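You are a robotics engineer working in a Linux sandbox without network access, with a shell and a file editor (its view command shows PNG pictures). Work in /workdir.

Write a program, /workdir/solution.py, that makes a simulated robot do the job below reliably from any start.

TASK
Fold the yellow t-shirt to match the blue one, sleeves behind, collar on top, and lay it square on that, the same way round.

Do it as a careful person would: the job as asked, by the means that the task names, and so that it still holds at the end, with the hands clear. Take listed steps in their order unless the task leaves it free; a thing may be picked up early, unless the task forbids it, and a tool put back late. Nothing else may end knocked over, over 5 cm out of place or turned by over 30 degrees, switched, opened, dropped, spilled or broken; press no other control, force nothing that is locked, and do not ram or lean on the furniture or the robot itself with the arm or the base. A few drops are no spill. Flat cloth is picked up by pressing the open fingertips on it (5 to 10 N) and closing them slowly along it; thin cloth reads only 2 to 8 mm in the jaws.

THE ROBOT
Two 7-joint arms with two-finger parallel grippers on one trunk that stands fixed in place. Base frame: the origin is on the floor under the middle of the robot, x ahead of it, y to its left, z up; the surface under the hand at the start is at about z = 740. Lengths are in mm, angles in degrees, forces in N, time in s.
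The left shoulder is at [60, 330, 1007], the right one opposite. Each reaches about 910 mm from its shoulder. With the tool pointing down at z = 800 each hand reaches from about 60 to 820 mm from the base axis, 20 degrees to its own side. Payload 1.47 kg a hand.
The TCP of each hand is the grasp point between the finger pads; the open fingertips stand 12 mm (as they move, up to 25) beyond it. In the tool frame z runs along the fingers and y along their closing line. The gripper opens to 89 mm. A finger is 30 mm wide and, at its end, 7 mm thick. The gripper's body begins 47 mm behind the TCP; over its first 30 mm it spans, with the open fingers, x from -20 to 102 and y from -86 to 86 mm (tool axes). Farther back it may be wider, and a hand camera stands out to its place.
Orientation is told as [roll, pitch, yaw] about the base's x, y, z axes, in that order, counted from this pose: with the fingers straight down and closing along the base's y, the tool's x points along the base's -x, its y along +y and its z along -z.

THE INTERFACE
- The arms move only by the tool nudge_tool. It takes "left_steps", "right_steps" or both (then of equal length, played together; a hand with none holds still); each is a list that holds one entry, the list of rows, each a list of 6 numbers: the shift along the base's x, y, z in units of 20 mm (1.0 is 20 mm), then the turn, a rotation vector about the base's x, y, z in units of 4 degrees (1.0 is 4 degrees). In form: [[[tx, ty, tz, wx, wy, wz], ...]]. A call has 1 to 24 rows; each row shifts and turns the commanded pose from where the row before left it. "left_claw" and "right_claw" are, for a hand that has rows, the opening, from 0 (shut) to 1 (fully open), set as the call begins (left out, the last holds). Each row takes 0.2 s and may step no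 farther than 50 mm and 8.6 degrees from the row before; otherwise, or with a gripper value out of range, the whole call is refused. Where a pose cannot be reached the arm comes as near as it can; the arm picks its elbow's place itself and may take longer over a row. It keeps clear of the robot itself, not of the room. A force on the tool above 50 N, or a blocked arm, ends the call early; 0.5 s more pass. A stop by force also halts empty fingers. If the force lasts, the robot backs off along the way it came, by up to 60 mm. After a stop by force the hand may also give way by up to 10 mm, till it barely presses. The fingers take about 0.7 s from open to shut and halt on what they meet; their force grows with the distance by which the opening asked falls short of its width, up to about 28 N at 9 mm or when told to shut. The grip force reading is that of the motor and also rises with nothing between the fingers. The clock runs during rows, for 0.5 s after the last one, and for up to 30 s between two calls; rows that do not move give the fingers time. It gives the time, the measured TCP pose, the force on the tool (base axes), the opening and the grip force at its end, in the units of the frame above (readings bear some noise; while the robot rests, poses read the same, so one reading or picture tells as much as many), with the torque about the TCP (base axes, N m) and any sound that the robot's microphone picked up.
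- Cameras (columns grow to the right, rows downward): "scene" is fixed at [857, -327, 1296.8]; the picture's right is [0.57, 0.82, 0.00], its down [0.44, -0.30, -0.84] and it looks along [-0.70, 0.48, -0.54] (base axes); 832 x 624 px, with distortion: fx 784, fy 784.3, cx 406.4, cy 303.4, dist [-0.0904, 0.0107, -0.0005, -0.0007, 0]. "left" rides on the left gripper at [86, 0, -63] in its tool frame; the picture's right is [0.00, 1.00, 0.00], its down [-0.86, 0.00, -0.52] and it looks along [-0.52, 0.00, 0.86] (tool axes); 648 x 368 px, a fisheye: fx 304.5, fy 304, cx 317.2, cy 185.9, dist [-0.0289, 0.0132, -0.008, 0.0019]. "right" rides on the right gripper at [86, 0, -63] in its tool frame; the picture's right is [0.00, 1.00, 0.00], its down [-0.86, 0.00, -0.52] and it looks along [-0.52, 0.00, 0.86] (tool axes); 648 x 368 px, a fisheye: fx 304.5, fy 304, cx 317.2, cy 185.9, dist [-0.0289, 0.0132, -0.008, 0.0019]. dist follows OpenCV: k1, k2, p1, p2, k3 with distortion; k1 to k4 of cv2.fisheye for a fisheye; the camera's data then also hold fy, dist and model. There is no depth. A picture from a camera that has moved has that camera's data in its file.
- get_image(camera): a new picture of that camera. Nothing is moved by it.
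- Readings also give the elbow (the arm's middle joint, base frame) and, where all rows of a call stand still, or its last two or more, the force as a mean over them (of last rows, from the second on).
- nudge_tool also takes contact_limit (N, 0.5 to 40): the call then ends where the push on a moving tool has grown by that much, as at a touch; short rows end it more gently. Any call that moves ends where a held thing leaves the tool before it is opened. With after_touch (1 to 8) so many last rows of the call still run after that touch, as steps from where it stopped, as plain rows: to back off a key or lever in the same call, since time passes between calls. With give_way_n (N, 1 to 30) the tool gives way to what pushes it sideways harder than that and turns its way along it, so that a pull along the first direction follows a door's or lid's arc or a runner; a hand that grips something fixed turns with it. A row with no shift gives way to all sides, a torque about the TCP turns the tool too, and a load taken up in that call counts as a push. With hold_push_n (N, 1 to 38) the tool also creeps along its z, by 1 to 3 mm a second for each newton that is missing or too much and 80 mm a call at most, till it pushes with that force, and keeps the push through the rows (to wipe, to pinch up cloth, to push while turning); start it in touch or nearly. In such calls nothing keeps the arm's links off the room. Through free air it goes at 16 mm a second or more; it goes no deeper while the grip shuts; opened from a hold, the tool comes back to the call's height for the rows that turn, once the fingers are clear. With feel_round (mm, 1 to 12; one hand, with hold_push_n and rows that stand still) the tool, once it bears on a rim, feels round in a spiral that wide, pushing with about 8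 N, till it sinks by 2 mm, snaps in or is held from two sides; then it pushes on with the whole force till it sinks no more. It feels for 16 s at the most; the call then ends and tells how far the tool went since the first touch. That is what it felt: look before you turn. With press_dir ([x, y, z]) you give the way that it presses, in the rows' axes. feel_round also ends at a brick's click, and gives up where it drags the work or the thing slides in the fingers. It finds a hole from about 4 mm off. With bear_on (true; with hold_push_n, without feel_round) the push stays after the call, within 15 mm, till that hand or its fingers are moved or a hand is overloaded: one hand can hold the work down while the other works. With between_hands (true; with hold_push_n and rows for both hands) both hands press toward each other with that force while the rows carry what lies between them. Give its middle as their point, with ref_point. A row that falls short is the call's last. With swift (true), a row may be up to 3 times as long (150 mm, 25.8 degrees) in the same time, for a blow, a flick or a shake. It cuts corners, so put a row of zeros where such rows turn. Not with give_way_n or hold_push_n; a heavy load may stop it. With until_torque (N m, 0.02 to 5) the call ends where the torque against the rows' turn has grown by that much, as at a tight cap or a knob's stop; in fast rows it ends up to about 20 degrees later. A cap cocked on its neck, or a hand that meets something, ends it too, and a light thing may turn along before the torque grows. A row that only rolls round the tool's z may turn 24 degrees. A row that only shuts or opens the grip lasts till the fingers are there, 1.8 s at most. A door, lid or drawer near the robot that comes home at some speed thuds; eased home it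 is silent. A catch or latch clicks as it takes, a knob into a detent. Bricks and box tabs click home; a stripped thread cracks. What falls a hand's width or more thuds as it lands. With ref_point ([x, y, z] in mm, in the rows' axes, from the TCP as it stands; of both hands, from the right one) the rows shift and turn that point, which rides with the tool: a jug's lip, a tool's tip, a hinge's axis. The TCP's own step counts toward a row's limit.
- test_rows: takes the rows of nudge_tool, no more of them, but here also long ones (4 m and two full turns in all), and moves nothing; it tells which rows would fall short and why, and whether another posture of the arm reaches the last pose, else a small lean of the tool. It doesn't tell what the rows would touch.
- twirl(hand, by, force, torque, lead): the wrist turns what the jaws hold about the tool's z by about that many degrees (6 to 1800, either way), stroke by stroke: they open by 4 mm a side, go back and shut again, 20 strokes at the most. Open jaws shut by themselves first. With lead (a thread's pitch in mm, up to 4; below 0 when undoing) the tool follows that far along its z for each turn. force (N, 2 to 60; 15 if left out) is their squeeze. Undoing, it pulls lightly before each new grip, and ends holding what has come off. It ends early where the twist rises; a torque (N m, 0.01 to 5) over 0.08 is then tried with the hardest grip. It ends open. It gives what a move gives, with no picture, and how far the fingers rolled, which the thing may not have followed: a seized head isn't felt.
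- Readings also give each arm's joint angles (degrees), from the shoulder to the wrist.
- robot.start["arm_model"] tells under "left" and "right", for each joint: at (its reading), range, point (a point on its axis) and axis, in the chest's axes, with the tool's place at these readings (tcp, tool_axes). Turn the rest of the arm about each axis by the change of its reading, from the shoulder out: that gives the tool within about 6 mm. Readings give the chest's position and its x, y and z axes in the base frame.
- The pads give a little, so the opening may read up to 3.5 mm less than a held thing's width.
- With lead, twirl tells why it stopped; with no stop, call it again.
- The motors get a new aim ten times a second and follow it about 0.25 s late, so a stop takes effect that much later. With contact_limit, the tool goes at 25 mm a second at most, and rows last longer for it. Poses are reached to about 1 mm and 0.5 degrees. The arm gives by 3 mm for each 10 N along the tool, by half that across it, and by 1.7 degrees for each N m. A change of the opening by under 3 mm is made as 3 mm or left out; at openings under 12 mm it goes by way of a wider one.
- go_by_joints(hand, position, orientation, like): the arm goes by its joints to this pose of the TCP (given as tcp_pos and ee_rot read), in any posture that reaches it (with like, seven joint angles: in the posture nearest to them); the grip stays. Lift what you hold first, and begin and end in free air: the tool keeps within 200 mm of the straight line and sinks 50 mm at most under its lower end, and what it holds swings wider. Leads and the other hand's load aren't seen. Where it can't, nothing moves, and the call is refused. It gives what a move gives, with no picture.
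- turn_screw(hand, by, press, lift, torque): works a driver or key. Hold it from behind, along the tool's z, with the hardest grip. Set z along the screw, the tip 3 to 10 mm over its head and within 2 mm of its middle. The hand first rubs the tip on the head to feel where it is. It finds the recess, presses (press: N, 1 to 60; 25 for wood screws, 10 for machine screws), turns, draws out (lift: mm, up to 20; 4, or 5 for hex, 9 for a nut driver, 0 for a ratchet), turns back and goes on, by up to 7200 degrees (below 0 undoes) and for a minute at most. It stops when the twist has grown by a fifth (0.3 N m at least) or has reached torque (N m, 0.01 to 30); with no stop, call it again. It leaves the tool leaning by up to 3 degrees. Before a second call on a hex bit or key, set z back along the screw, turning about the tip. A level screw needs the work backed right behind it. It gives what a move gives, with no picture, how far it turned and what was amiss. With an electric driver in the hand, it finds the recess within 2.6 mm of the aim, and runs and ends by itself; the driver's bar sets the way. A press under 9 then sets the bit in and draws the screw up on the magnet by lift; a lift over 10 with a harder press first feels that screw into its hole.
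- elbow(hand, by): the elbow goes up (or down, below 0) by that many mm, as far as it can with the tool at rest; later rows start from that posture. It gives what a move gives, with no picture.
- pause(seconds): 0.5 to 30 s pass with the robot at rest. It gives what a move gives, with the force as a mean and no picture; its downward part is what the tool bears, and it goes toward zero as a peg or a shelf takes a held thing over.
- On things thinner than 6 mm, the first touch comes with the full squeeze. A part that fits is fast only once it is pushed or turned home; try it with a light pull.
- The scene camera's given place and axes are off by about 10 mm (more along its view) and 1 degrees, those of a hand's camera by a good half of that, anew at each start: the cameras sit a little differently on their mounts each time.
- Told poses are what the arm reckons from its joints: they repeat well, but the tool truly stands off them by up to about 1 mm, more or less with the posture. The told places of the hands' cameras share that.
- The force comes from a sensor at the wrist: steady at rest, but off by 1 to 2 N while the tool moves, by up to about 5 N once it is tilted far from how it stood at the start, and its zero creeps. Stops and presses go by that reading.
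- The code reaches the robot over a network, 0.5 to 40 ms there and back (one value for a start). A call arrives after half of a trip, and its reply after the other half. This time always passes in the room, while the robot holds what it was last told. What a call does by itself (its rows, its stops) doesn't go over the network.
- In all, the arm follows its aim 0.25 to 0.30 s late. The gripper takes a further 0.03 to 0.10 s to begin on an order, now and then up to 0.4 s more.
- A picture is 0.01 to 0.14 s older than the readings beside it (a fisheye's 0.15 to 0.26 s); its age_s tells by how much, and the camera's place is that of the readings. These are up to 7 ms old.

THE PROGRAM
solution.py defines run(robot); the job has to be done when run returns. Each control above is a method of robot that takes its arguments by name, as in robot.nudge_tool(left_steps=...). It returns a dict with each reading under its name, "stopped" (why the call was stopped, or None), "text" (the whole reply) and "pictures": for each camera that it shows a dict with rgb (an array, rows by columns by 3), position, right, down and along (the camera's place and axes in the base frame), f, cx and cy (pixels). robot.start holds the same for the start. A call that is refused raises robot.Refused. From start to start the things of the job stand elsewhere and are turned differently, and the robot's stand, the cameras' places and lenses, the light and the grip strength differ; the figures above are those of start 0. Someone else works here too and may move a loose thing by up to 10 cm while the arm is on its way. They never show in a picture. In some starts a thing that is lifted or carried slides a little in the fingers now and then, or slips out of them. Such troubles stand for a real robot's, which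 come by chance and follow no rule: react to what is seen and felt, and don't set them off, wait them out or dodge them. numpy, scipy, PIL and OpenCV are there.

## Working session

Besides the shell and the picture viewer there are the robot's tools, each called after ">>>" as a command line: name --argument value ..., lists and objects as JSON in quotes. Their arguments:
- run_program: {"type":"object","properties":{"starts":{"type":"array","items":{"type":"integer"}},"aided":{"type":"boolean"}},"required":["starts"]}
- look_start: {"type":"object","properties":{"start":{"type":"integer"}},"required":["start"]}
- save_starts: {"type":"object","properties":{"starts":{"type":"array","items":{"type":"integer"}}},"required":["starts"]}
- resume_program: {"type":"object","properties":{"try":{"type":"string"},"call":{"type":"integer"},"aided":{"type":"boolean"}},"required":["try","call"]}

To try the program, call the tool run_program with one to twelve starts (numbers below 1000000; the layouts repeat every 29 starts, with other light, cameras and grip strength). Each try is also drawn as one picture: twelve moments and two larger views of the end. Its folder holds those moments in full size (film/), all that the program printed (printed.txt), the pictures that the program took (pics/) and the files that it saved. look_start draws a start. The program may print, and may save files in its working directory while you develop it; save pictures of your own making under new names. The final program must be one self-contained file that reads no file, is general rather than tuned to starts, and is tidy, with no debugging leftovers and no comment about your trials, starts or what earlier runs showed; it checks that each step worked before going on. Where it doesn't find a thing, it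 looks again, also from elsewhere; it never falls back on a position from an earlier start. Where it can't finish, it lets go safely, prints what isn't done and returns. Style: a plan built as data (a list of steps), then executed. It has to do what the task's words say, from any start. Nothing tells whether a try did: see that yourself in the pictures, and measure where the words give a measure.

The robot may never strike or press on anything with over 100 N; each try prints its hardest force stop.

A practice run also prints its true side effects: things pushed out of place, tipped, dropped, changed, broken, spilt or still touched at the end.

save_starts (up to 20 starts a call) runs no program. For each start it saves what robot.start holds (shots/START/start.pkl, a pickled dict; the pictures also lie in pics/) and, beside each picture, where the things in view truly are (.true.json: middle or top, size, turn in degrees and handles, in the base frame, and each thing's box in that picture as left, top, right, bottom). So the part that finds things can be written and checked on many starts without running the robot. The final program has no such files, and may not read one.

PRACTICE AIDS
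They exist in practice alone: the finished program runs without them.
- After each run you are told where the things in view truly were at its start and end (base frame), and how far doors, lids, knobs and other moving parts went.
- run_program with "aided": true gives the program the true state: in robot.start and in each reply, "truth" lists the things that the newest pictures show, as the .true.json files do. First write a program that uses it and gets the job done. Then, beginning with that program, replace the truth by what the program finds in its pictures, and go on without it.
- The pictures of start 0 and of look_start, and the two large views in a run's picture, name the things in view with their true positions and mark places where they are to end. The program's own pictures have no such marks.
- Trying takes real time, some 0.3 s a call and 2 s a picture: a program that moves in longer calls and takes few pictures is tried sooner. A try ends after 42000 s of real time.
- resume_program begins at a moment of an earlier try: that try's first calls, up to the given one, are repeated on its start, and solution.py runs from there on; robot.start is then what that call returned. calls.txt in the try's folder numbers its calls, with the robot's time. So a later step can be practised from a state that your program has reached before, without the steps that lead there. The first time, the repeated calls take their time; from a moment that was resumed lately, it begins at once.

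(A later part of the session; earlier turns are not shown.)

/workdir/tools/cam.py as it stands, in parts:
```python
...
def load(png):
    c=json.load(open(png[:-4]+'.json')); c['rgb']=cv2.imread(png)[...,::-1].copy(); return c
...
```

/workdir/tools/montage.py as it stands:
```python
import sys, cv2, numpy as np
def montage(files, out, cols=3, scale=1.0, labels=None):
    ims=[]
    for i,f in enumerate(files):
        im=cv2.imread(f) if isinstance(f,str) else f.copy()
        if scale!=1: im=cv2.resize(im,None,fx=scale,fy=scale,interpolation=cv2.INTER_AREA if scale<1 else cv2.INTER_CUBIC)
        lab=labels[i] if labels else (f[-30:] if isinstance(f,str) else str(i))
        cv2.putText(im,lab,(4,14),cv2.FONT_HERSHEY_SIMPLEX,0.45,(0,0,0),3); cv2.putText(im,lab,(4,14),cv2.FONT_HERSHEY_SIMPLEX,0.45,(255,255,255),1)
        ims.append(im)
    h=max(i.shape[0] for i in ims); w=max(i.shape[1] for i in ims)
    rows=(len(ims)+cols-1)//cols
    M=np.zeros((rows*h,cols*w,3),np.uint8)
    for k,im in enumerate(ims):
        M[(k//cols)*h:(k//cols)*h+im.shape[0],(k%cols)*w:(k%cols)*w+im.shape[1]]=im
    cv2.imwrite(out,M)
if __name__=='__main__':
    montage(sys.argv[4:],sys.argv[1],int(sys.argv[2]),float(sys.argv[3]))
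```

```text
truly, at the end (base frame, mm): yellow t-shirt middle [461.0, 65.0, 766.0], its own corners (two of the hem, then the upper outer ends) [[477.0, 53.0, 741.0], [460.0, 118.0, 741.0], [449.0, 159.0, 745.0], [504.0, -25.0, 741.0]], the middle of its top edge [493.0, 175.0, 741.0], 24% lying open; folded blue t-shirt middle [559.0, -288.0, 771.0], turned -95.0 degrees; folded green t-shirt middle [569.0, -290.0, 750.0], turned -98.0 degrees
, -0.1] F[0.1, 0.1, 0.1] w88.9 g0.0
clock: 7.3
left_tcp_pos: [431.1, 334.9, 764.4]
left_ee_rot: [0.2, 0.0, 0.0]
left_ft_force: [-2.1, 0.4, 6.3]
left_mean force: [-2.33, 0.84, 7.16]
left_moment: [-0.02, 0.02, 0.04]
left_grip_width: 39.9
left_grip_force: 0.9
left_joint angles: [95.7, -40.4, -101.7, 144.3, -62.2, 46.0, -136.7]
left_elbow: [130.8, 522.0, 1223.0]
right_tcp_pos: [452.3, -99.4, 1002.3]
right_ee_rot: [0.0, 0.0, -0.1]
right_ft_force: [0.1, 0.1, 0.1]
right_mean force: [0.19, 0.14, 0.09]
right_moment: [-0.02, 0.03, 0.0]
right_grip_width: 88.9
right_grip_force: 0.0
right_joint angles: [30.3, -4.0, 0.1, 115.5, 0.0, 68.4, -149.5]
right_elbow: [88.1, -313.8, 1303.0]
left joints allow a turn about the tool's z of: [40.0, -350.0]
chest position: [-0.0, 0.1, 1007.0]
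chest axes: [[1.0, 0.0, 0.0002], [0.0, 1.0, 0.0001], [-0.0002, -0.0001, 1.0]]
[   9.8 sim    8.8] shut stop=None | l [430.4, 335.3, 764.6] [0.1, 0.0, 0.1] F[-1.1, 0.1, 4.5] w0.0 g22.5 | r [452.3, -99.3, 1002.3] [0.0, 0.0, -0.1] F[0.2, 0.2, 0.2] w88.9 g0.1
clock: 8.8
left_tcp_pos: [430.4, 335.3, 764.6]
left_ee_rot: [0.1, 0.0, 0.1]
left_ft_force: [-1.1, 0.1, 4.5]
left_moment: [0.03, 0.02, 0.01]
left_grip_width: 0.0
left_grip_force: 22.5
left_joint angles: [95.4, -40.4, -101.5, 144.5, -62.1, 46.0, -136.8]
left_elbow: [129.9, 522.0, 1223.4]
right_tcp_pos: [452.3, -99.3, 1002.3]
right_ee_rot: [0.0, 0.0, -0.1]
right_ft_force: [0.2, 0.2, 0.2]
right_moment: [-0.03, 0.03, 0.0]
right_grip_width: 88.9
right_grip_force: 0.1
right_joint angles: [30.3, -4.0, 0.1, 115.5, 0.0, 68.4, -149.5]
right_elbow: [88.1, -313.8, 1303.0]
left joints allow a turn about the tool's z of: [40.0, -350.0]
chest position: [-0.0, 0.1, 1007.0]
chest axes: [[1.0, 0.0, 0.0001], [0.0, 1.0, 0.0], [-0.0001, 0.0, 1.0]]
[  10.8 sim    9.8] up stop=None | l [431.1, 335.3, 803.8] [0.1, -0.1, 0.1] F[-0.1, -0.2, 0.1] w0.0 g22.8 | r [452.4, -99.3, 1002.3] [0.0, 0.0, -0.1] F[0.4, 0.1, -0.1] w88.9 g0.1
[  12.0 sim   10.9] open stop=None | l [431.3, 335.4, 802.9] [0.1, -0.1, 0.1] F[0.1, 0.1, -0.1] w44.5 g0.0 | r [452.4, -99.3, 1002.3] [0.0, 0.0, -0.1] F[0.5, 0.2, 0.0] w88.9 g0.1
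[  13.6 sim   12.1] shut stop=None | l [431.1, 335.3, 802.9] [0.1, -0.1, 0.1] F[0.0, 0.0, -0.1] w0.0 g21.2 | r [452.4, -99.3, 1002.2] [0.0, 0.0, -0.1] F[0.4, 0.1, -0.1] w88.9 g0.1
[  14.5 sim   12.8] still stop=None | l [431.1, 335.3, 802.9] [0.1, -0.1, 0.1] F[0.0, 0.0, -0.2] w0.0 g21.7 | r [452.4, -99.3, 1002.3] [0.0, 0.0, -0.1] F[0.4, 0.1, 0.0] w88.9 g0.0
wall 22:49:25

start 11: the program ran to its end; ended at 13 s after 10 calls; force stops 0; side effects: none; picture: runs/005_start11/film.png
truly, at the start (base frame, mm): yellow t-shirt middle [487.0, 11.0, 766.0], its own corners (two of the hem, then the upper outer ends) [[504.0, 2.0, 741.0], [480.0, 64.0, 741.0], [464.0, 103.0, 745.0], [540.0, -72.0, 741.0]], the middle of its top edge [506.0, 125.0, 741.0], 24% lying open; folded blue t-shirt middle [463.0, -257.0, 771.0], turned -110.0 degrees; folded green t-shirt middle [473.0, -254.0, 750.0], turned -113.0 degrees
truly, at the end (base frame, mm): yellow t-shirt middle [487.0, 11.0, 766.0], its own corners (two of the hem, then the upper outer ends) [[504.0, 2.0, 741.0], [480.0, 64.0, 741.0], [464.0, 103.0, 745.0], [540.0, -72.0, 741.0]], the middle of its top edge [506.0, 125.0, 741.0], 24% lying open; folded blue t-shirt middle [463.0, -257.0, 771.0], turned -110.0 degrees; folded green t-shirt middle [473.0, -254.0, 750.0], turned -113.0 degrees
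_ee_rot: [0.0, 0.0, -0.1]
left_ft_force: [-3.5, -1.0, 7.8]
left_mean force: [-3.3, -0.39, 7.1]
left_moment: [-0.03, 0.07, 0.04]
left_grip_width: 39.9
left_grip_force: 1.1
left_joint angles: [16.4, 10.7, -8.8, 143.7, 3.8, 25.9, -175.7]
left_elbow: [162.9, 307.9, 1285.0]
right_tcp_pos: [439.3, -144.9, 1016.0]
right_ee_rot: [-0.1, 0.0, 0.1]
right_ft_force: [0.1, 0.2, -0.1]
right_mean force: [0.13, 0.24, -0.01]
right_moment: [-0.04, 0.02, 0.0]
right_grip_width: 88.8
right_grip_force: 0.0
right_joint angles: [83.3, -17.8, -51.0, 119.8, -14.5, 72.3, -141.8]
right_elbow: [93.9, -391.9, 1296.1]
left joints allow a turn about the tool's z of: [0.0, -360.0]
chest position: [-0.3, -0.3, 1007.1]
chest axes: [[1.0, 0.0, 0.0002], [0.0, 1.0, 0.0001], [-0.0002, -0.0001, 1.0]]
[   8.7 sim    9.1] shut stop=None | l [457.0, 280.5, 764.3] [0.0, 0.0, 0.0] F[-2.5, 0.4, 8.8] w0.0 g22.5 | r [439.3, -144.9, 1016.0] [-0.1, 0.0, 0.1] F[0.1, 0.2, 0.0] w88.8 g0.0
clock: 9.1
left_tcp_pos: [457.0, 280.5, 764.3]
left_ee_rot: [0.0, 0.0, 0.0]
left_ft_force: [-2.5, 0.4, 8.8]
left_mean force: [-1.64, 0.45, 7.6]
left_moment: [-0.02, 0.09, -0.01]
left_grip_width: 0.0
left_grip_force: 22.5
left_joint angles: [16.4, 10.7, -8.8, 143.6, 3.7, 25.9, -175.6]
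left_elbow: [162.9, 307.9, 1285.0]
right_tcp_pos: [439.3, -144.9, 1016.0]
right_ee_rot: [-0.1, 0.0, 0.1]
right_ft_force: [0.1, 0.2, 0.0]
right_mean force: [0.16, 0.21, 0.04]
right_moment: [-0.04, 0.02, 0.0]
right_grip_width: 88.8
right_grip_force: 0.0
right_joint angles: [83.3, -17.8, -51.0, 119.8, -14.5, 72.3, -141.8]
right_elbow: [93.9, -391.9, 1296.1]
left joints allow a turn about the tool's z of: [0.0, -360.0]
chest position: [-0.3, -0.3, 1007.1]
chest axes: [[1.0, 0.0, 0.0002], [0.0, 1.0, 0.0001], [-0.0002, -0.0001, 1.0]]
[   9.7 sim   10.0] up stop=None | l [456.5, 280.5, 801.5] [0.0, -0.1, 0.0] F[-0.1, 0.1, -0.1] w0.0 g23.0 | r [439.5, -144.8, 1015.9] [-0.1, 0.1, 0.1] F[0.1, 0.2, 0.0] w88.8 g0.1
[  10.6 sim   11.1] open stop=None | l [456.8, 280.5, 801.7] [0.0, -0.1, 0.0] F[0.0, 0.0, 0.0] w43.9 g0.0 | r [439.4, -144.8, 1015.9] [-0.1, 0.0, 0.1] F[0.1, 0.2, 0.1] w88.8 g0.0
[  12.2 sim   12.2] shut stop=None | l [456.8, 280.5, 801.7] [0.0, -0.1, 0.0] F[0.0, 0.1, 0.0] w0.0 g22.7 | r [439.5, -144.8, 1015.9] [-0.1, 0.0, 0.1] F[0.3, 0.2, 0.1] w88.8 g0.0
[  13.0 sim   12.9] still stop=None | l [456.8, 280.4, 801.7] [0.0, -0.1, 0.0] F[0.0, 0.1, 0.0] w0.0 g22.6 | r [439.4, -144.8, 1015.9] [-0.1, 0.0, 0.1] F[0.1, 0.2, 0.1] w88.8 g0.1
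wall 22:50:12
```

```bash
cd /workdir; grep -h wall runs/*/printed.txt | paste - -; head -30 /tmp/top.log
```

```text
wall 22:49:11	wall 22:49:28
wall 22:49:10	wall 22:49:26
wall 22:49:11	wall 22:49:25
wall 22:49:59	wall 22:50:12
wall 22:49:11	wall 22:49:28
wall 22:49:51	wall 22:50:04
wall 22:49:51	wall 22:50:06
wall 22:49:05	wall 22:49:20
wall 22:49:51	wall 22:50:06
wall 22:49:58	wall 22:50:13
wall 22:49:10	wall 22:49:24
wall 22:49:50	wall 22:50:06
22:48:22
    1 root      10 -10   65136  13060  10140 S   5.0   0.3   0:06.55 process_a+
    2 root      20   0       0      0      0 S   0.0   0.0   0:00.00 kthreadd
    3 root      20   0       0      0      0 S   0.0   0.0   0:00.00 pool_work+
    4 root       0 -20       0      0      0 I   0.0   0.0   0:00.00 kworker/R+
22:48:28
    1 root      10 -10   65136  13060  10140 S   0.0   0.3   0:06.56 process_a+
    2 root      20   0       0      0      0 S   0.0   0.0   0:00.00 kthreadd
    3 root      20   0       0      0      0 S   0.0   0.0   0:00.00 pool_work+
    4 root       0 -20       0      0      0 I   0.0   0.0   0:00.00 kworker/R+
22:48:33
    1 root      10 -10   65136  13060  10140 S   0.0   0.3   0:06.57 process_a+
    2 root      20   0       0      0      0 S   0.0   0.0   0:00.00 kthreadd
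    3 root      20   0       0      0      0 S   0.0   0.0   0:00.00 pool_work+
    4 root       0 -20       0      0      0 I   0.0   0.0   0:00.00 kworker/R+
22:48:38
    1 root      10 -10   64620  12748  10140 S   0.0   0.3   0:06.57 process_a+
    2 root      20   0       0      0      0 S   0.0   0.0   0:00.00 kthreadd
    3 root      20   0       0      0      0 S   0.0   0.0   0:00.00 pool_work+
    4 root       0 -20       0      0      0 I   0.0   0.0   0:00.00 kworker/R+
22:48:43
    1 root      10 -10   64620  12748  10140 S   5.0   0.3   0:06.59 process_a+
   41 root      20   0       0      0      0 S   5.0   0.0   0:00.12 kcompactd0
    2 root      20   0       0      0      0 S   0.0   0.0   0:00.00 kthreadd
    3 root      20   0       0      0      0 S   0.0   0.0   0:00.00 pool_work+
22:48:48
    1 root      10 -10   64620  12748  10140 S   0.0   0.3   0:06.59 process_a+
    2 root      20   0       0      0      0 S   0.0   0.0   0:00.00 kthreadd
    3 root      20   0       0      0      0 S   0.0   0.0   0:00.00 pool_work+
    4 root       0 -20       0      0      0 I   0.0   0.0   0:00.00 kworker/R+
```

```bash
cd /workdir; for i in 0 1 2 3 4 5 6 7 8 9 10; do echo "== $i"; grep -E "^\[" runs/005_start$i/printed.txt | sed -n 3,6p | sed 's/| r .*//; s/stop=stopped in row/ST/; s/: the force.*got//' | cut -c1-170; done
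```

```text
== 0
[   6.4 sim    6.1] go ST 7 (left hand) | l [494.7, 359.3, 752.4] [0.1, 0.0, 0.1] F[-0.2, 0.3, 0.8] w88.8 g0.5 
[   8.4 sim    7.1] pause stop=None | l [494.7, 359.3, 752.4] [0.0, 0.0, 0.1] F[-0.2, 0.0, 0.2] w88.8 g0.5 
[   9.7 sim    8.3] push stop=None | l [494.8, 359.3, 752.4] [0.1, 0.0, 0.1] F[-3.3, 0.4, 8.2] w89.2 g0.6 
[  12.4 sim   10.6] shut ST 2 (left hand): the held thing left the tool; the commanded pose is now the measured one | l [495.2, 359.2, 764.4] [-0.1, -0.1, 0.2] F[0.0, 0.2
== 1
[   5.3 sim    5.5] go ST 5 (left hand) | l [460.9, 339.9, 758.4] [0.1, -0.2, 0.0] F[-0.3, 0.5, 1.9] w70.8 g0.2 
[   7.3 sim    6.5] pause stop=None | l [460.3, 339.0, 758.5] [0.1, -0.2, 0.0] F[0.2, -0.3, 0.2] w70.8 g0.4 
[   9.1 sim    8.2] push stop=None | l [460.5, 338.5, 758.0] [0.0, 0.0, 0.1] F[-0.4, -0.3, 4.6] w72.0 g0.9 
[  10.9 sim    9.5] shut ST 1 (left hand): the held thing left the tool; the commanded pose is now the measured one | l [461.2, 338.2, 764.4] [0.0, 0.1, -0.2] F[-3.0, 0.5
== 2
[   6.6 sim    6.9] go ST 5 (left hand) | l [570.9, 408.9, 762.5] [0.0, 0.0, 0.0] F[-0.3, -0.3, 0.7] w52.8 g0.3 
[   8.1 sim    7.9] pause stop=None | l [571.0, 409.0, 762.5] [0.0, 0.0, 0.0] F[0.1, -0.1, 0.2] w52.8 g0.1 
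[   9.4 sim    9.1] push stop=None | l [571.1, 409.1, 762.4] [-0.1, 0.0, 0.0] F[-4.0, -0.6, 7.9] w53.2 g1.4 
[  11.9 sim   11.2] shut stop=None | l [572.9, 408.4, 764.6] [0.0, -0.2, 0.0] F[0.2, -0.5, 8.0] w0.0 g23.1 
== 3
[   5.0 sim    5.3] go ST 5 (left hand) | l [555.9, 235.6, 764.3] [0.1, 0.0, -0.1] F[0.1, -0.1, -0.1] w40.0 g0.0 
[   6.6 sim    6.3] pause stop=None | l [556.5, 234.7, 764.4] [0.1, 0.0, -0.2] F[-0.2, 0.0, 0.6] w40.0 g0.0 
[   7.6 sim    7.4] push stop=None | l [556.7, 234.6, 764.2] [0.1, 0.0, -0.2] F[-2.5, 1.3, 7.7] w40.3 g1.3 
[   9.3 sim    9.2] shut stop=None | l [557.5, 234.8, 764.4] [0.0, -0.1, -0.2] F[0.3, -0.1, 6.3] w0.0 g21.5 
== 4
[   5.8 sim    5.9] go ST 6 (left hand) | l [522.1, 509.5, 764.8] [0.0, -0.1, 0.0] F[-0.6, 0.3, 0.9] w26.7 g0.0 
[   7.2 sim    6.9] pause stop=None | l [522.7, 508.6, 764.8] [0.0, -0.1, 0.0] F[0.1, 0.0, -0.1] w26.7 g0.1 
[   8.3 sim    8.1] push stop=None | l [522.8, 508.7, 764.7] [0.0, -0.1, 0.0] F[-1.9, 0.1, 7.5] w27.3 g0.8 
[  10.3 sim   10.1] shut stop=None | l [523.1, 506.8, 764.0] [0.1, 0.0, 0.0] F[-1.5, -2.8, 7.1] w0.0 g22.0 
== 5
[   5.4 sim    5.1] go ST 5 (left hand) | l [444.0, 405.5, 765.3] [0.0, 0.0, 0.0] F[-0.7, 0.3, 1.3] w12.9 g0.1 
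[   7.0 sim    6.1] pause stop=None | l [444.0, 405.5, 765.4] [0.0, -0.1, 0.0] F[-0.3, 0.2, 0.9] w12.9 g0.1 
[   8.0 sim    7.3] push stop=None | l [444.0, 405.4, 765.3] [0.0, 0.0, 0.0] F[-3.4, 0.4, 9.1] w12.9 g0.6 
[   9.6 sim    9.1] shut stop=None | l [444.2, 406.6, 764.3] [0.2, -0.2, 0.0] F[-1.1, 1.5, 6.6] w0.0 g22.5 
== 6
[   6.3 sim    5.5] go ST 5 (left hand) | l [578.4, 389.2, 764.1] [0.1, 0.0, -0.1] F[-0.2, -0.1, 0.5] w0.0 g22.8 
[   7.8 sim    6.5] pause stop=None | l [578.3, 389.3, 764.1] [0.1, -0.1, 0.0] F[0.1, -0.2, 0.1] w0.0 g23.0 
[   8.9 sim    7.6] push stop=None | l [578.4, 389.3, 764.0] [0.2, 0.1, -0.1] F[-3.5, 0.4, 8.3] w0.0 g22.9 
[  10.4 sim    9.0] shut stop=None | l [578.4, 389.3, 764.1] [0.2, 0.0, -0.1] F[-3.0, 0.4, 6.6] w0.0 g22.1 
== 7
[   5.1 sim    6.0] go ST 5 (left hand) | l [591.4, 425.5, 767.2] [0.1, 15.0, 0.2] F[-0.8, 0.5, 1.0] w40.1 g0.0 
[   6.8 sim    7.0] pause stop=None | l [591.4, 425.4, 767.2] [0.2, 14.9, 0.2] F[-0.3, 0.3, 0.8] w40.1 g0.1 
[   8.1 sim    8.2] push stop=None | l [591.4, 425.3, 767.1] [0.1, 14.9, 0.1] F[-4.4, 0.5, 8.3] w40.1 g0.3 
[  10.3 sim   10.1] shut stop=None | l [592.9, 425.1, 767.4] [0.0, 14.4, 0.0] F[0.7, 0.5, 6.6] w0.0 g22.9 
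== 8
[   4.3 sim    5.2] go ST 5 (left hand) | l [462.3, 213.8, 768.8] [0.1, 29.9, 0.1] F[0.1, -0.7, 0.0] w40.0 g0.1 
[   6.6 sim    6.3] pause stop=None | l [462.2, 213.8, 768.8] [0.1, 29.9, 0.1] F[0.3, -0.9, -0.7] w40.0 g0.1 
[   8.2 sim    7.5] push stop=None | l [462.2, 213.6, 768.6] [0.1, 30.0, 0.1] F[-3.4, 0.0, 9.6] w40.0 g0.7 
[   9.4 sim    8.7] shut ST 1 (left hand): the held thing left the tool; the commanded pose is now the measured one | l [463.7, 214.5, 769.1] [0.0, 29.7, 0.1] F[-0.2, -1.
== 9
[   5.8 sim    6.5] go ST 5 (left hand) | l [468.1, 348.5, 767.6] [0.0, 44.9, 0.0] F[0.3, 0.8, 0.9] w40.5 g0.0 
[   7.3 sim    7.6] pause stop=None | l [468.0, 348.5, 767.6] [0.1, 44.8, 0.0] F[0.1, 0.5, 0.5] w40.5 g0.1 
[   8.4 sim    8.8] push stop=None | l [468.1, 348.5, 767.5] [-0.1, 45.0, -0.1] F[-2.2, 1.3, 8.1] w40.5 g0.2 
[  10.5 sim   10.8] shut stop=None | l [469.2, 347.5, 767.6] [-0.1, 44.9, -0.2] F[0.4, -1.6, 6.4] w0.0 g22.8 
== 10
[   4.8 sim    5.1] go ST 6 (left hand) | l [431.2, 335.7, 764.6] [-0.1, -0.1, 0.0] F[-0.1, 0.0, 1.4] w39.9 g0.3 
[   6.7 sim    6.1] pause stop=None | l [431.2, 335.6, 764.6] [-0.1, -0.1, 0.0] F[0.0, 0.2, 0.7] w39.9 g0.2 
[   8.2 sim    7.3] push stop=None | l [431.1, 334.9, 764.4] [0.2, 0.0, 0.0] F[-2.1, 0.4, 6.3] w39.9 g0.9 
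[   9.8 sim    8.8] shut stop=None | l [430.4, 335.3, 764.6] [0.1, 0.0, 0.1] F[-1.1, 0.1, 4.5] w0.0 g22.5 
```

```bash
cd /workdir; cat > lib1.py <<'E'
import numpy as np, cv2, time, json, os
from scipy.spatial.transform import Rotation as Rot
H=('left','right'); SH={'left':np.array([60,330,1007.]),'right':np.array([60,-330,1007.])}
TIP=24.5; TZ=740.
OTHER={'left':'right','right':'left'}
def u(a): a=np.radians(a); return np.array([np.cos(a),np.sin(a)])
def ang(v): return np.degrees(np.arctan2(v[1],v[0]))
def wrap(a): return (a+180)%360-180
def pose(xy,z,phi,lean=0,extra=(0,0)):
    return np.r_[xy[0],xy[1],z,phi,u(phi)*lean+np.array(extra)]
def rot(q): return (Rot.from_rotvec([q[5],-q[4],0],degrees=True)*Rot.from_euler('z',q[3],degrees=True)).as_matrix()@np.diag([1.,-1,-1])
def tcp(q): return q[:3]-TIP*rot(q)[:,2]
def stretch(h,q):
    z=rot(q)[:,2]; d=q[:3]-271.3*z-SH[h]; a=d@z; p=np.linalg.norm(d-a*z)
    return np.hypot(a,p-76)
def az(h,xy): return ang(np.asarray(xy[:2])-SH[h][:2])
def reachable(h,q,lim=625):
    q=q.copy(); r=u(az(h,q)); tgt=r*100; l0=q[4:].copy()
    for t in np.linspace(0,1,41):
        q[4:]=l0+(tgt-l0)*t
        if stretch(h,q)<lim: break
    return q
def pinch_pose(h,xy,phi,z=TZ,lean=0):
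    a=az(h,xy); phi=a+(phi-a+90)%180-90
    best=None
    for dphi in range(0,91,10):
        f=phi+np.clip(a-phi,-dphi,dphi)
        for l in range(lean,51,5):
            q=pose(xy,z+14.7*np.sin(np.radians(l)),f,l)
            if stretch(h,q)<630: return q
    return q
class Bot:
    def __init__(s,robot):
        s.r=robot; s.last=robot.start; s.t0=time.time(); s.f=open('log.txt','a'); s.tr=None; s.n=0
        s.phi={}
        for h in H:
            q=s.q(h,0); a=az(h,q); j=s.last[h+'_joint angles'][6]
            est=a+(j if h=='left' else -j)
            s.phi[h]=est+wrap(q[3]-est)
        s.upd(robot.start)
    def say(s,*a): print(*a,file=s.f,flush=True)
    def R(s,h): return Rot.from_euler('xyz',s.last[h+'_ee_rot'],degrees=True).as_matrix()@np.diag([-1.,1,-1])
    def q(s,h,ref=None):
        R=s.R(h); z=R[:,2]; t=np.degrees(np.arccos(np.clip(-z[2],-1,1))); l=z[:2]/(np.hypot(*z[:2])+1e-9)*t
        x=Rot.from_rotvec([l[1],-l[0],0],degrees=True).inv().apply(R[:,0])
        ref=s.phi[h] if ref is None else ref
        return np.r_[np.array(s.last[h+'_tcp_pos'])+TIP*z,ref+wrap(ang(x)-ref),l]
    def upd(s,r):
        for t in r.get('truth',[]) or []:
            if 'yellow' in t['name']:
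                s.tr=t; s.say('      T',{k:t[k] for k in('own_corners','neck','lies_open','top_z')})
    def log(s,tag):
        l=s.last
        s.say(f"#{s.n} [{time.time()-s.t0:5.0f} sim {l['clock']:5.1f}] {tag}",*[f"| {h[0]} {np.round(s.q(h)).astype(int).tolist()} F{l[h+'_ft_force']} w{l[h+'_grip_width']}" for h in H],l['stopped'] or '',*[k+': '+str(v) for k,v in l.items() if 'reach' in k or 'sound' in k or 'clear' in k])
    def call(s,tag='',**kw):
        s.n+=1; s.last=s.r.nudge_tool(**kw); s.log(tag); return s.last
    def path(s,W,step=45,turn=8.2,tag='go',tail=0,claw=None,ns=None,**kw):
        """W: {hand:[poses]} equal length"""
        if kw.get('swift') and step==45: step,turn=110,20
        cur={h:s.q(h) for h in W}; rows={h:[] for h in W}; ph={h:[] for h in W}
        for k in range(len(next(iter(W.values())))):
            n=ns[k] if ns else 1
            while True:
                seg={}
                for h in W:
                    Q=[cur[h]+(W[h][k]-cur[h])*i/n for i in range(n+1)]
                    P=np.array([tcp(q) for q in Q]); Rs=Rot.from_matrix([rot(q) for q in Q])
                    seg[h]=(np.diff(P,axis=0),(Rs[1:]*Rs[:-1].inv()).as_rotvec(degrees=True),[q[3] for q in Q[1:]])
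                if all(np.linalg.norm(a,axis=1).max()<=step and np.linalg.norm(b,axis=1).max()<=turn for a,b,_ in seg.values()) and n>=max(abs(W[h][k][3]-cur[h][3]) for h in W)/turn*0.5: break
                n+=1
            for h in W:
                rows[h]+=np.c_[seg[h][0]/20,seg[h][1]/4].tolist(); ph[h]+=seg[h][2]; cur[h]=W[h][k]
        for h in W: rows[h]+=[[0]*6]*tail; ph[h]+=[ph[h][-1]]*tail
        N=len(next(iter(rows.values())))
        for h,v in (claw or {}).items(): kw[h+'_claw']=v
        for i in range(0,N,24):
            for h in W: s.phi[h]=ph[h][min(i+24,N)-1]
            s.call(tag,**{h+'_steps':[r[i:i+24]] for h,r in rows.items()},**kw)
            if s.last['stopped']: break
        return s.last
    def go(s,T,**kw): return s.path({h:[q] for h,q in T.items()},**kw)
    def still(s,hands,n=1,claw=None,tag='still',**kw):
        return s.call(tag,**{h+'_steps':[[[0]*6]*n] for h in hands},**({h+'_claw':claw for h in hands} if claw is not None else {}),**kw)
    def pause(s,t): s.n+=1; s.last=s.r.pause(seconds=t); s.log('pause')
    def pic(s,c):
        s.n+=1; r=s.r.get_image(camera=c); s.say(f'#{s.n} pic',c,sorted(os.listdir('pics'))[-1]); s.upd(r)
        return r['pictures'][c]
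    def up(s,q,dz): q=q.copy(); q[2]+=dz; return q
    def pinch(s,T,opening=0.45,force=7,above=45,direct=True):
        s.path({h:[s.up(q,130),s.up(q,above)] for h,q in T.items()},claw={h:opening for h in T},tag='over')
        s.go({h:s.up(q,4) for h,q in T.items()},step=12,contact_limit=4,tag='touch')
        s.still(T,1,hold_push_n=force,press_dir=[0,0,-1],tag='press')
        s.still(T,2,claw=0,hold_push_n=force,press_dir=[0,0,-1],tag='shut')
    def release(s,hands,opening=0.5):
        s.still(hands,1,claw=opening,tag='open')
        s.go({h:s.up(s.q(h),90) for h in hands},tag='clear')
    def survey(s,c=(560,170)):
        s.go({'left':pose((c[0],c[1]+230),1170,-90,55),'right':pose((c[0],c[1]-230),1170,90,55)},claw={'left':1,'right':1},tag='survey')
        return s.pic('left'),s.pic('right')
E
cat > solution.py <<'E'
import sys,os; sys.path.insert(0,'/workdir')
from lib1 import *
def park(b,h): return pose((420,480 if h=='left' else -330),1050,-40 if h=='left' else 40,20)
def hang_and_lay(b,h,look=True,end=None,L=600):
    o=OTHER[h]; q=b.q(h)
    sg=1 if h=='left' else -1
    top=reachable(h,pose((600,130),1380,az(h,(600,130)),60))
    eye=pose((480,130-sg*430),1130,az(o,(560,130))*0+sg*80,100)
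    mid=reachable(h,b.up(q,200))
    b.path({h:[mid,top],o:[b.q(o)*0.5+eye*0.5,eye]},tag='hang',tail=3)
    b.pic(o); b.pic('scene')
    low=min(c[2] for c in b.tr['own_corners']); L=top[2]-low
    b.say('hang length',L)
    s=np.array([720,330.]) if h=='right' else np.array([700,-20.]); e=np.array([350,-20.]) if h=='right' else np.array([350,400.])
    if h=='right': s=np.array([600,300.])
    d=(e-s)/np.linalg.norm(e-s)
    e=s+d*min(np.linalg.norm(e-s),L)
    b.path({h:[reachable(h,pose(s,TZ+L,az(h,s),30)),reachable(h,pose(e,TZ+40,az(h,e),15))],o:[park(b,o)]*2},tag='lay')
    b.release([h])
def two(b,A,B,W=None,fling=False,inset=18):
    A,B=np.array(A[:2]),np.array(B[:2]); c=np.array(b.tr['centre'][:2])
    A=A+(c-A)/np.linalg.norm(c-A)*inset; B=B+(c-B)/np.linalg.norm(c-B)*inset
    if A[1]<B[1]: A,B=B,A
    e=ang(B-A); d=np.linalg.norm(B-A); ln=35 if d<260 else 10
    b.pinch({'left':pinch_pose('left',A,e,lean=ln),'right':pinch_pose('right',B,e,lean=ln)},above=60)
    m=np.array([560,150.])
    def both(m,z,d,l=40): return {'left':reachable('left',pose(m+[0,d/2],z,-90,l)),'right':reachable('right',pose(m-[0,d/2],z,90,l))}
    T=both(m,1250,d,55)
    b.path({h:[reachable(h,b.up(b.q(h),150)),T[h]] for h in H},tag='lift')
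    b.pic('scene')
    b.go(both(m,1250,d+400,55),step=10,contact_limit=3,tag='stretch')
    d=np.linalg.norm(b.q('left')[:3]-b.q('right')[:3])-5; b.say('span',d)
    b.pic('scene'); b.pic('left')
    if fling:
        P=[both(np.array([380,150]),1200,d),both(np.array([680,150]),1150,d),both(np.array([600,150]),950,d),both(np.array([380,150]),800,d)]
        b.go(P[0]); b.path({h:[p[h] for p in P[1:]] for h in H},swift=True,step=145,turn=25,tag='fling')
        b.go(both(np.array([330,150]),TZ+25,d,20))
    else:
        P=[both(np.array([730,150]),1200,d),both(np.array([330,150]),TZ+25,d,20)]
        b.path({h:[p[h] for p in P] for h in H},tag='lay')
    b.release(H)
def one(b,h,P,inset=18,above=45):
    P=np.array(P[:2]); c=np.array(b.tr['centre'][:2])
    if inset: P=P+(c-P)/np.linalg.norm(c-P)*inset
    b.go({OTHER[h]:park(b,OTHER[h])},swift=True)
    b.pinch({h:pinch_pose(h,P,ang(c-P)+90 if inset else 0)},above=above)
    hang_and_lay(b,h)
def run(robot):
    b=Bot(robot); st=int(os.getcwd().split('start')[-1]); v=[0,1,9,11,22,26].index(st)
    b.survey()
    oc=lambda: b.tr['own_corners']
    if v==0:
        one(b,'right',oc()[3]); b.survey(); one(b,'left',oc()[0] if oc()[0][1]>oc()[1][1] else oc()[1]); b.survey(); two(b,oc()[0],oc()[1]); b.survey()
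    if v==1:
        one(b,'left',b.tr['centre'],0,80); b.survey(); b.pause(2); b.pause(2); one(b,'left',oc()[0]); b.survey(); two(b,oc()[0],oc()[1]); b.survey()
    if v==2:
        two(b,b.tr['neck'],oc()[3]); b.survey(); two(b,oc()[2],oc()[3]); b.survey(); two(b,oc()[0],oc()[1]); b.survey()
    if v==3:
        two(b,b.tr['neck'],oc()[3],fling=True); b.survey(); two(b,oc()[2],oc()[3],fling=True); b.survey(); two(b,oc()[0],oc()[1],fling=True); b.survey()
    if v==4:
        one(b,'left',b.tr['neck']); b.survey(); two(b,oc()[0],oc()[1]); b.survey(); two(b,oc()[0],oc()[1]); b.survey()
    if v==5:
        one(b,'right',oc()[3]); b.survey(); two(b,oc()[2],oc()[3]); b.survey(); two(b,oc()[0],oc()[1]); b.survey()
E
cat > tools/fake.py <<'E'
"""kinematic stand-in for the robot: checks row limits and python errors"""
import pickle, json, numpy as np, os, sys, copy
from scipy.spatial.transform import Rotation as Rot
class Fake:
    class Refused(Exception): pass
    def __init__(s,n):
        s.start=pickle.load(open(f'/workdir/shots/{n}/start.pkl','rb')); s.start['truth']=json.load(open(f'/workdir/shots/{n}/pics/000_right.true.json'))['things']
        s.st=dict(s.start)
    def nudge_tool(s,**kw):
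        s.st=dict(s.st); L=set()
        for h in('left','right'):
            if h+'_steps' in kw:
                rows=np.array(kw[h+'_steps'][0],float); L.add(len(rows)); k=3 if kw.get('swift') else 1
                assert 1<=len(rows)<=24 and np.linalg.norm(rows[:,:3],axis=1).max()*20<=50*k and np.linalg.norm(rows[:,3:],axis=1).max()*4<=8.6*k
                p=np.array(s.st[h+'_tcp_pos']); R=Rot.from_euler('xyz',s.st[h+'_ee_rot'],degrees=True)
                for r in rows: p=p+r[:3]*20; R=Rot.from_rotvec(r[3:]*4,degrees=True)*R
                s.st[h+'_tcp_pos']=p.tolist(); s.st[h+'_ee_rot']=R.as_euler('xyz',degrees=True).tolist()
                if h+'_claw' in kw: s.st[h+'_grip_width']=max(3,89*kw[h+'_claw'])
        assert len(L)==1; s.st['clock']+=0.2*L.pop()+0.6
        return s.st
    def pause(s,seconds): s.st['clock']+=seconds; return s.st
    def get_image(s,camera): return {'pictures':s.start['pictures'],'truth':s.start['truth']}
if __name__=='__main__':
    sys.path.insert(0,'/workdir'); import solution
    for n in sys.argv[1:]:
        d=f'/tmp/fake/x_start{n}'; os.makedirs(d+'/pics',exist_ok=True); os.chdir(d); open('pics/a','w'); open('log.txt','w')
        solution.run(Fake(int(n))); print(n,open('log.txt').read().count('\n'))
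E
python3 tools/fake.py 0 1 9 11 22 26; grep -v ' T ' /tmp/fake/x_start0/log.txt | sed 's/F\[[^]]*\]//g' | cut -c1-150
```

```text
0 67
1 69
9 69
11 75
22 68
26 68
#1 [    0 sim   3.2] survey | l [560, 400, 1170, -90, 0, -55]  w89 | r [560, -60, 1170, 90, 0, 55]  w89 
#2 pic left a
#3 pic right a
#4 [    0 sim   4.6] go | l [420, 480, 1050, -40, 15, -13]  w89 | r [560, -60, 1170, 90, 0, 55]  w89 
#5 [    0 sim   7.6] over | l [420, 480, 1050, -40, 15, -13]  w89 | r [568, 20, 785, 32, 0, 0]  w40.050000000000004 
#6 [    0 sim   9.0] touch | l [420, 480, 1050, -40, 15, -13]  w89 | r [568, 20, 744, 32, 0, 0]  w40.050000000000004 
#7 [    0 sim   9.8] press | l [420, 480, 1050, -40, 15, -13]  w89 | r [568, 20, 744, 32, 0, 0]  w40.050000000000004 
#8 [    0 sim  10.8] shut | l [420, 480, 1050, -40, 15, -13]  w89 | r [568, 20, 744, 32, 0, 0]  w3 
#9 [    0 sim  15.2] hang | l [480, 560, 1130, -80, 17, -98]  w89 | r [600, 130, 1380, 40, 46, 39]  w3 
#10 pic left a
#11 pic scene a
hang length 639.0
#12 [    0 sim  20.6] lay | l [420, 480, 1050, -40, 15, -13]  w89 | r [413, 60, 930, 48, 24, 27]  w3 
#13 [    0 sim  22.0] lay | l [420, 480, 1050, -40, 15, -13]  w89 | r [350, -20, 780, 47, 10, 11]  w3 
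#14 [    0 sim  22.8] open | l [420, 480, 1050, -40, 15, -13]  w89 | r [350, -20, 780, 47, 10, 11]  w44.5 
#15 [    0 sim  23.8] clear | l [420, 480, 1050, -40, 15, -13]  w89 | r [350, -20, 870, 47, 10, 11]  w44.5 
#16 [    0 sim  26.2] survey | l [560, 400, 1170, -90, 0, -55]  w89 | r [560, -60, 1170, 90, 0, 55]  w89 
#17 pic left a
#18 pic right a
#19 [    0 sim  27.6] go | l [560, 400, 1170, -90, 0, -55]  w89 | r [420, -330, 1050, 40, 15, 13]  w89 
#20 [    0 sim  31.4] over | l [520, 124, 785, 8, 0, 0]  w40.050000000000004 | r [420, -330, 1050, 40, 15, 13]  w89 
#21 [    0 sim  32.8] touch | l [520, 124, 744, 8, 0, 0]  w40.050000000000004 | r [420, -330, 1050, 40, 15, 13]  w89 
#22 [    0 sim  33.6] press | l [520, 124, 744, 8, 0, 0]  w40.050000000000004 | r [420, -330, 1050, 40, 15, 13]  w89 
#23 [    0 sim  34.6] shut | l [520, 124, 744, 8, 0, 0]  w3 | r [420, -330, 1050, 40, 15, 13]  w89 
#24 [    0 sim  39.0] hang | l [600, 130, 1380, -20, 56, -21]  w3 | r [480, -300, 1130, 80, 17, 98]  w89 
#25 pic right a
#26 pic scene a
hang length 639.0
#27 [    0 sim  44.4] lay | l [467, 260, 980, -1, 28, -8]  w3 | r [420, -330, 1050, 40, 15, 13]  w89 
#28 [    0 sim  46.2] lay | l [350, 400, 780, 14, 15, 4]  w3 | r [420, -330, 1050, 40, 15, 13]  w89 
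#29 [    0 sim  47.0] open | l [350, 400, 780, 14, 15, 4]  w44.5 | r [420, -330, 1050, 40, 15, 13]  w89 
#30 [    0 sim  48.0] clear | l [350, 400, 870, 14, 15, 4]  w44.5 | r [420, -330, 1050, 40, 15, 13]  w89 
#31 [    0 sim  51.4] survey | l [560, 400, 1170, -90, 0, -55]  w89 | r [560, -60, 1170, 90, 0, 55]  w89 
#32 pic left a
#33 pic right a
#34 [    0 sim  54.2] over | l [520, 124, 808, -81, 5, -35]  w40.050000000000004 | r [526, 89, 808, 99, -5, 35]  w40.050000000000004 
#35 [    0 sim  55.8] touch | l [520, 124, 752, -81, 5, -35]  w40.050000000000004 | r [526, 89, 752, 99, -5, 35]  w40.050000000000004 
#36 [    0 sim  56.6] press | l [520, 124, 752, -81, 5, -35]  w40.050000000000004 | r [526, 89, 752, 99, -5, 35]  w40.050000000000004 
#37 [    0 sim  57.6] shut | l [520, 124, 752, -81, 5, -35]  w3 | r [526, 89, 752, 99, -5, 35]  w3 
#38 [    0 sim  60.6] lift | l [560, 168, 1250, -90, 0, -55]  w3 | r [560, 132, 1250, 90, 0, 55]  w3 
#39 pic scene a
#40 [    0 sim  65.2] stretch | l [560, 368, 1250, -90, 5, -52]  w3 | r [560, -68, 1250, 90, 0, 55]  w3 
span 431.01892073972886
#41 pic scene a
#42 pic left a
#43 [    0 sim  69.4] lay | l [330, 366, 765, -90, 0, -20]  w3 | r [330, -66, 765, 90, 0, 20]  w3 
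#44 [    0 sim  70.2] open | l [330, 366, 765, -90, 0, -20]  w44.5 | r [330, -66, 765, 90, 0, 20]  w44.5 
#45 [    0 sim  71.2] clear | l [330, 366, 855, -90, 0, -20]  w44.5 | r [330, -66, 855, 90, 0, 20]  w44.5 
#46 [    0 sim  73.6] survey | l [560, 400, 1170, -90, 0, -55]  w89 | r [560, -60, 1170, 90, 0, 55]  w89 
#47 pic left a
#48 pic right a
```

```bash
cd /workdir; python3 - <<'E'
s=open('solution.py').read()
s=s.replace("    if A[1]<B[1]: A,B=B,A\n","    if A[1]<B[1]: A,B=B,A\n    if np.linalg.norm(A-B)<110: return one(b,'left',A,1)\n")
open('solution.py','w').write(s)
E
python3 tools/fake.py 0 1 9 11 22 26
```

```text
0 66
1 68
9 68
11 72
22 66
26 67
```

>>> run_program --starts '[0,1,9,11,22,26]' --aided true

```text
start 0: the program ran to its end; ended at 76 s after 47 calls; force stops 0; side effects: none; picture: runs/006_start0/film.png
truly, at the start (base frame, mm): yellow t-shirt middle [525.0, 89.0, 766.0], its own corners (two of the hem, then the upper outer ends) [[541.0, 79.0, 741.0], [518.0, 142.0, 741.0], [503.0, 181.0, 745.0], [577.0, 5.0, 741.0]], the middle of its top edge [545.0, 202.0, 741.0], 24% lying open; folded blue t-shirt middle [552.0, -238.0, 771.0], turned -116.0 degrees; folded green t-shirt middle [561.0, -234.0, 750.0], turned -119.0 degrees
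truly, at the end (base frame, mm): yellow t-shirt middle [597.0, 128.0, 758.0], its own corners (two of the hem, then the upper outer ends) [[493.0, 102.0, 757.0], [609.0, 2.0, 746.0], [734.0, 35.0, 741.0], [527.0, 174.0, 741.0]], the middle of its top edge [660.0, 111.0, 746.0], 33% lying open; folded blue t-shirt middle [552.0, -238.0, 771.0], turned -116.0 degrees

start 1: the program ran to its end; ended at 91 s after 49 calls; force stops 0; side effects: none; picture: runs/006_start1/film.png
truly, at the start (base frame, mm): yellow t-shirt middle [490.0, 69.0, 766.0], its own corners (two of the hem, then the upper outer ends) [[509.0, 70.0, 741.0], [456.0, 110.0, 741.0], [422.0, 135.0, 745.0], [579.0, 26.0, 741.0]], the middle of its top edge [446.0, 175.0, 741.0], 24% lying open; folded blue t-shirt middle [508.0, -228.0, 771.0], turned -117.0 degrees; folded green t-shirt middle [516.0, -224.0, 750.0], turned -120.0 degrees
truly, at the end (base frame, mm): yellow t-shirt middle [378.0, 57.0, 754.0], its own corners (two of the hem, then the upper outer ends) [[305.0, 299.0, 762.0], [309.0, 22.0, 784.0], [488.0, -82.0, 743.0], [524.0, 120.0, 753.0]], the middle of its top edge [418.0, -39.0, 768.0], 36% lying open; folded blue t-shirt middle [508.0, -228.0, 771.0], turned -117.0 degrees

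start 9: the program ran to its end; ended at 82 s after 49 calls; force stops 0; side effects: none; picture: runs/006_start9/film.png
truly, at the start (base frame, mm): yellow t-shirt middle [498.0, 78.0, 766.0], its own corners (two of the hem, then the upper outer ends) [[517.0, 75.0, 741.0], [472.0, 124.0, 741.0], [443.0, 155.0, 745.0], [578.0, 20.0, 741.0]], the middle of its top edge [474.0, 190.0, 741.0], 24% lying open; folded blue t-shirt middle [465.0, -253.0, 771.0], turned -98.0 degrees; folded green t-shirt middle [474.0, -257.0, 750.0], turned -100.0 degrees
truly, at the end (base frame, mm): yellow t-shirt middle [502.0, 162.0, 747.0], its own corners (two of the hem, then the upper outer ends) [[327.0, 1.0, 755.0], [319.0, 307.0, 758.0], [549.0, 300.0, 741.0], [551.0, -2.0, 741.0]], the middle of its top edge [706.0, 169.0, 742.0], 81% lying open

start 11: the program ran to its end; ended at 81 s after 54 calls; force stops 0; side effects: none; picture: runs/006_start11/film.png
truly, at the start (base frame, mm): yellow t-shirt middle [487.0, 11.0, 766.0], its own corners (two of the hem, then the upper outer ends) [[504.0, 2.0, 741.0], [480.0, 64.0, 741.0], [464.0, 103.0, 745.0], [540.0, -72.0, 741.0]], the middle of its top edge [506.0, 125.0, 741.0], 24% lying open; folded blue t-shirt middle [463.0, -257.0, 771.0], turned -110.0 degrees; folded green t-shirt middle [473.0, -254.0, 750.0], turned -113.0 degrees
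truly, at the end (base frame, mm): yellow t-shirt middle [510.0, 159.0, 747.0], its own corners (two of the hem, then the upper outer ends) [[327.0, 10.0, 758.0], [321.0, 315.0, 762.0], [619.0, 288.0, 760.0], [600.0, 36.0, 768.0]], the middle of its top edge [635.0, 162.0, 742.0], 79% lying open

start 22: the program ran to its end; ended at 90 s after 47 calls; force stops 0; side effects: none; picture: runs/006_start22/film.png
truly, at the start (base frame, mm): yellow t-shirt middle [565.0, 8.0, 766.0], its own corners (two of the hem, then the upper outer ends) [[583.0, 2.0, 741.0], [546.0, 58.0, 741.0], [522.0, 92.0, 745.0], [635.0, -62.0, 741.0]], the middle of its top edge [559.0, 122.0, 741.0], 24% lying open; folded blue t-shirt middle [495.0, -266.0, 771.0], turned -88.0 degrees; folded green t-shirt middle [505.0, -261.0, 750.0], turned -91.0 degrees
truly, at the end (base frame, mm): yellow t-shirt middle [561.0, 125.0, 757.0], its own corners (two of the hem, then the upper outer ends) [[679.0, -38.0, 743.0], [714.0, 22.0, 742.0], [546.0, 168.0, 741.0], [639.0, 111.0, 761.0]], the middle of its top edge [476.0, 274.0, 749.0], 33% lying open

start 26: the program ran to its end; ended at 96 s after 49 calls; force stops 0; side effects: none; picture: runs/006_start26/film.png
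truly, at the start (base frame, mm): yellow t-shirt middle [526.0, -4.0, 766.0], its own corners (two of the hem, then the upper outer ends) [[544.0, -6.0, 741.0], [498.0, 42.0, 741.0], [469.0, 72.0, 745.0], [607.0, -60.0, 741.0]], the middle of its top edge [499.0, 108.0, 741.0], 24% lying open; folded blue t-shirt middle [539.0, -267.0, 771.0], turned -100.0 degrees; folded green t-shirt middle [549.0, -269.0, 750.0], turned -103.0 degrees
truly, at the end (base frame, mm): yellow t-shirt middle [484.0, 193.0, 749.0], its own corners (two of the hem, then the upper outer ends) [[354.0, 114.0, 753.0], [336.0, 275.0, 752.0], [605.0, 239.0, 748.0], [555.0, 2.0, 741.0]], the middle of its top edge [674.0, 193.0, 742.0], 68% lying open
```

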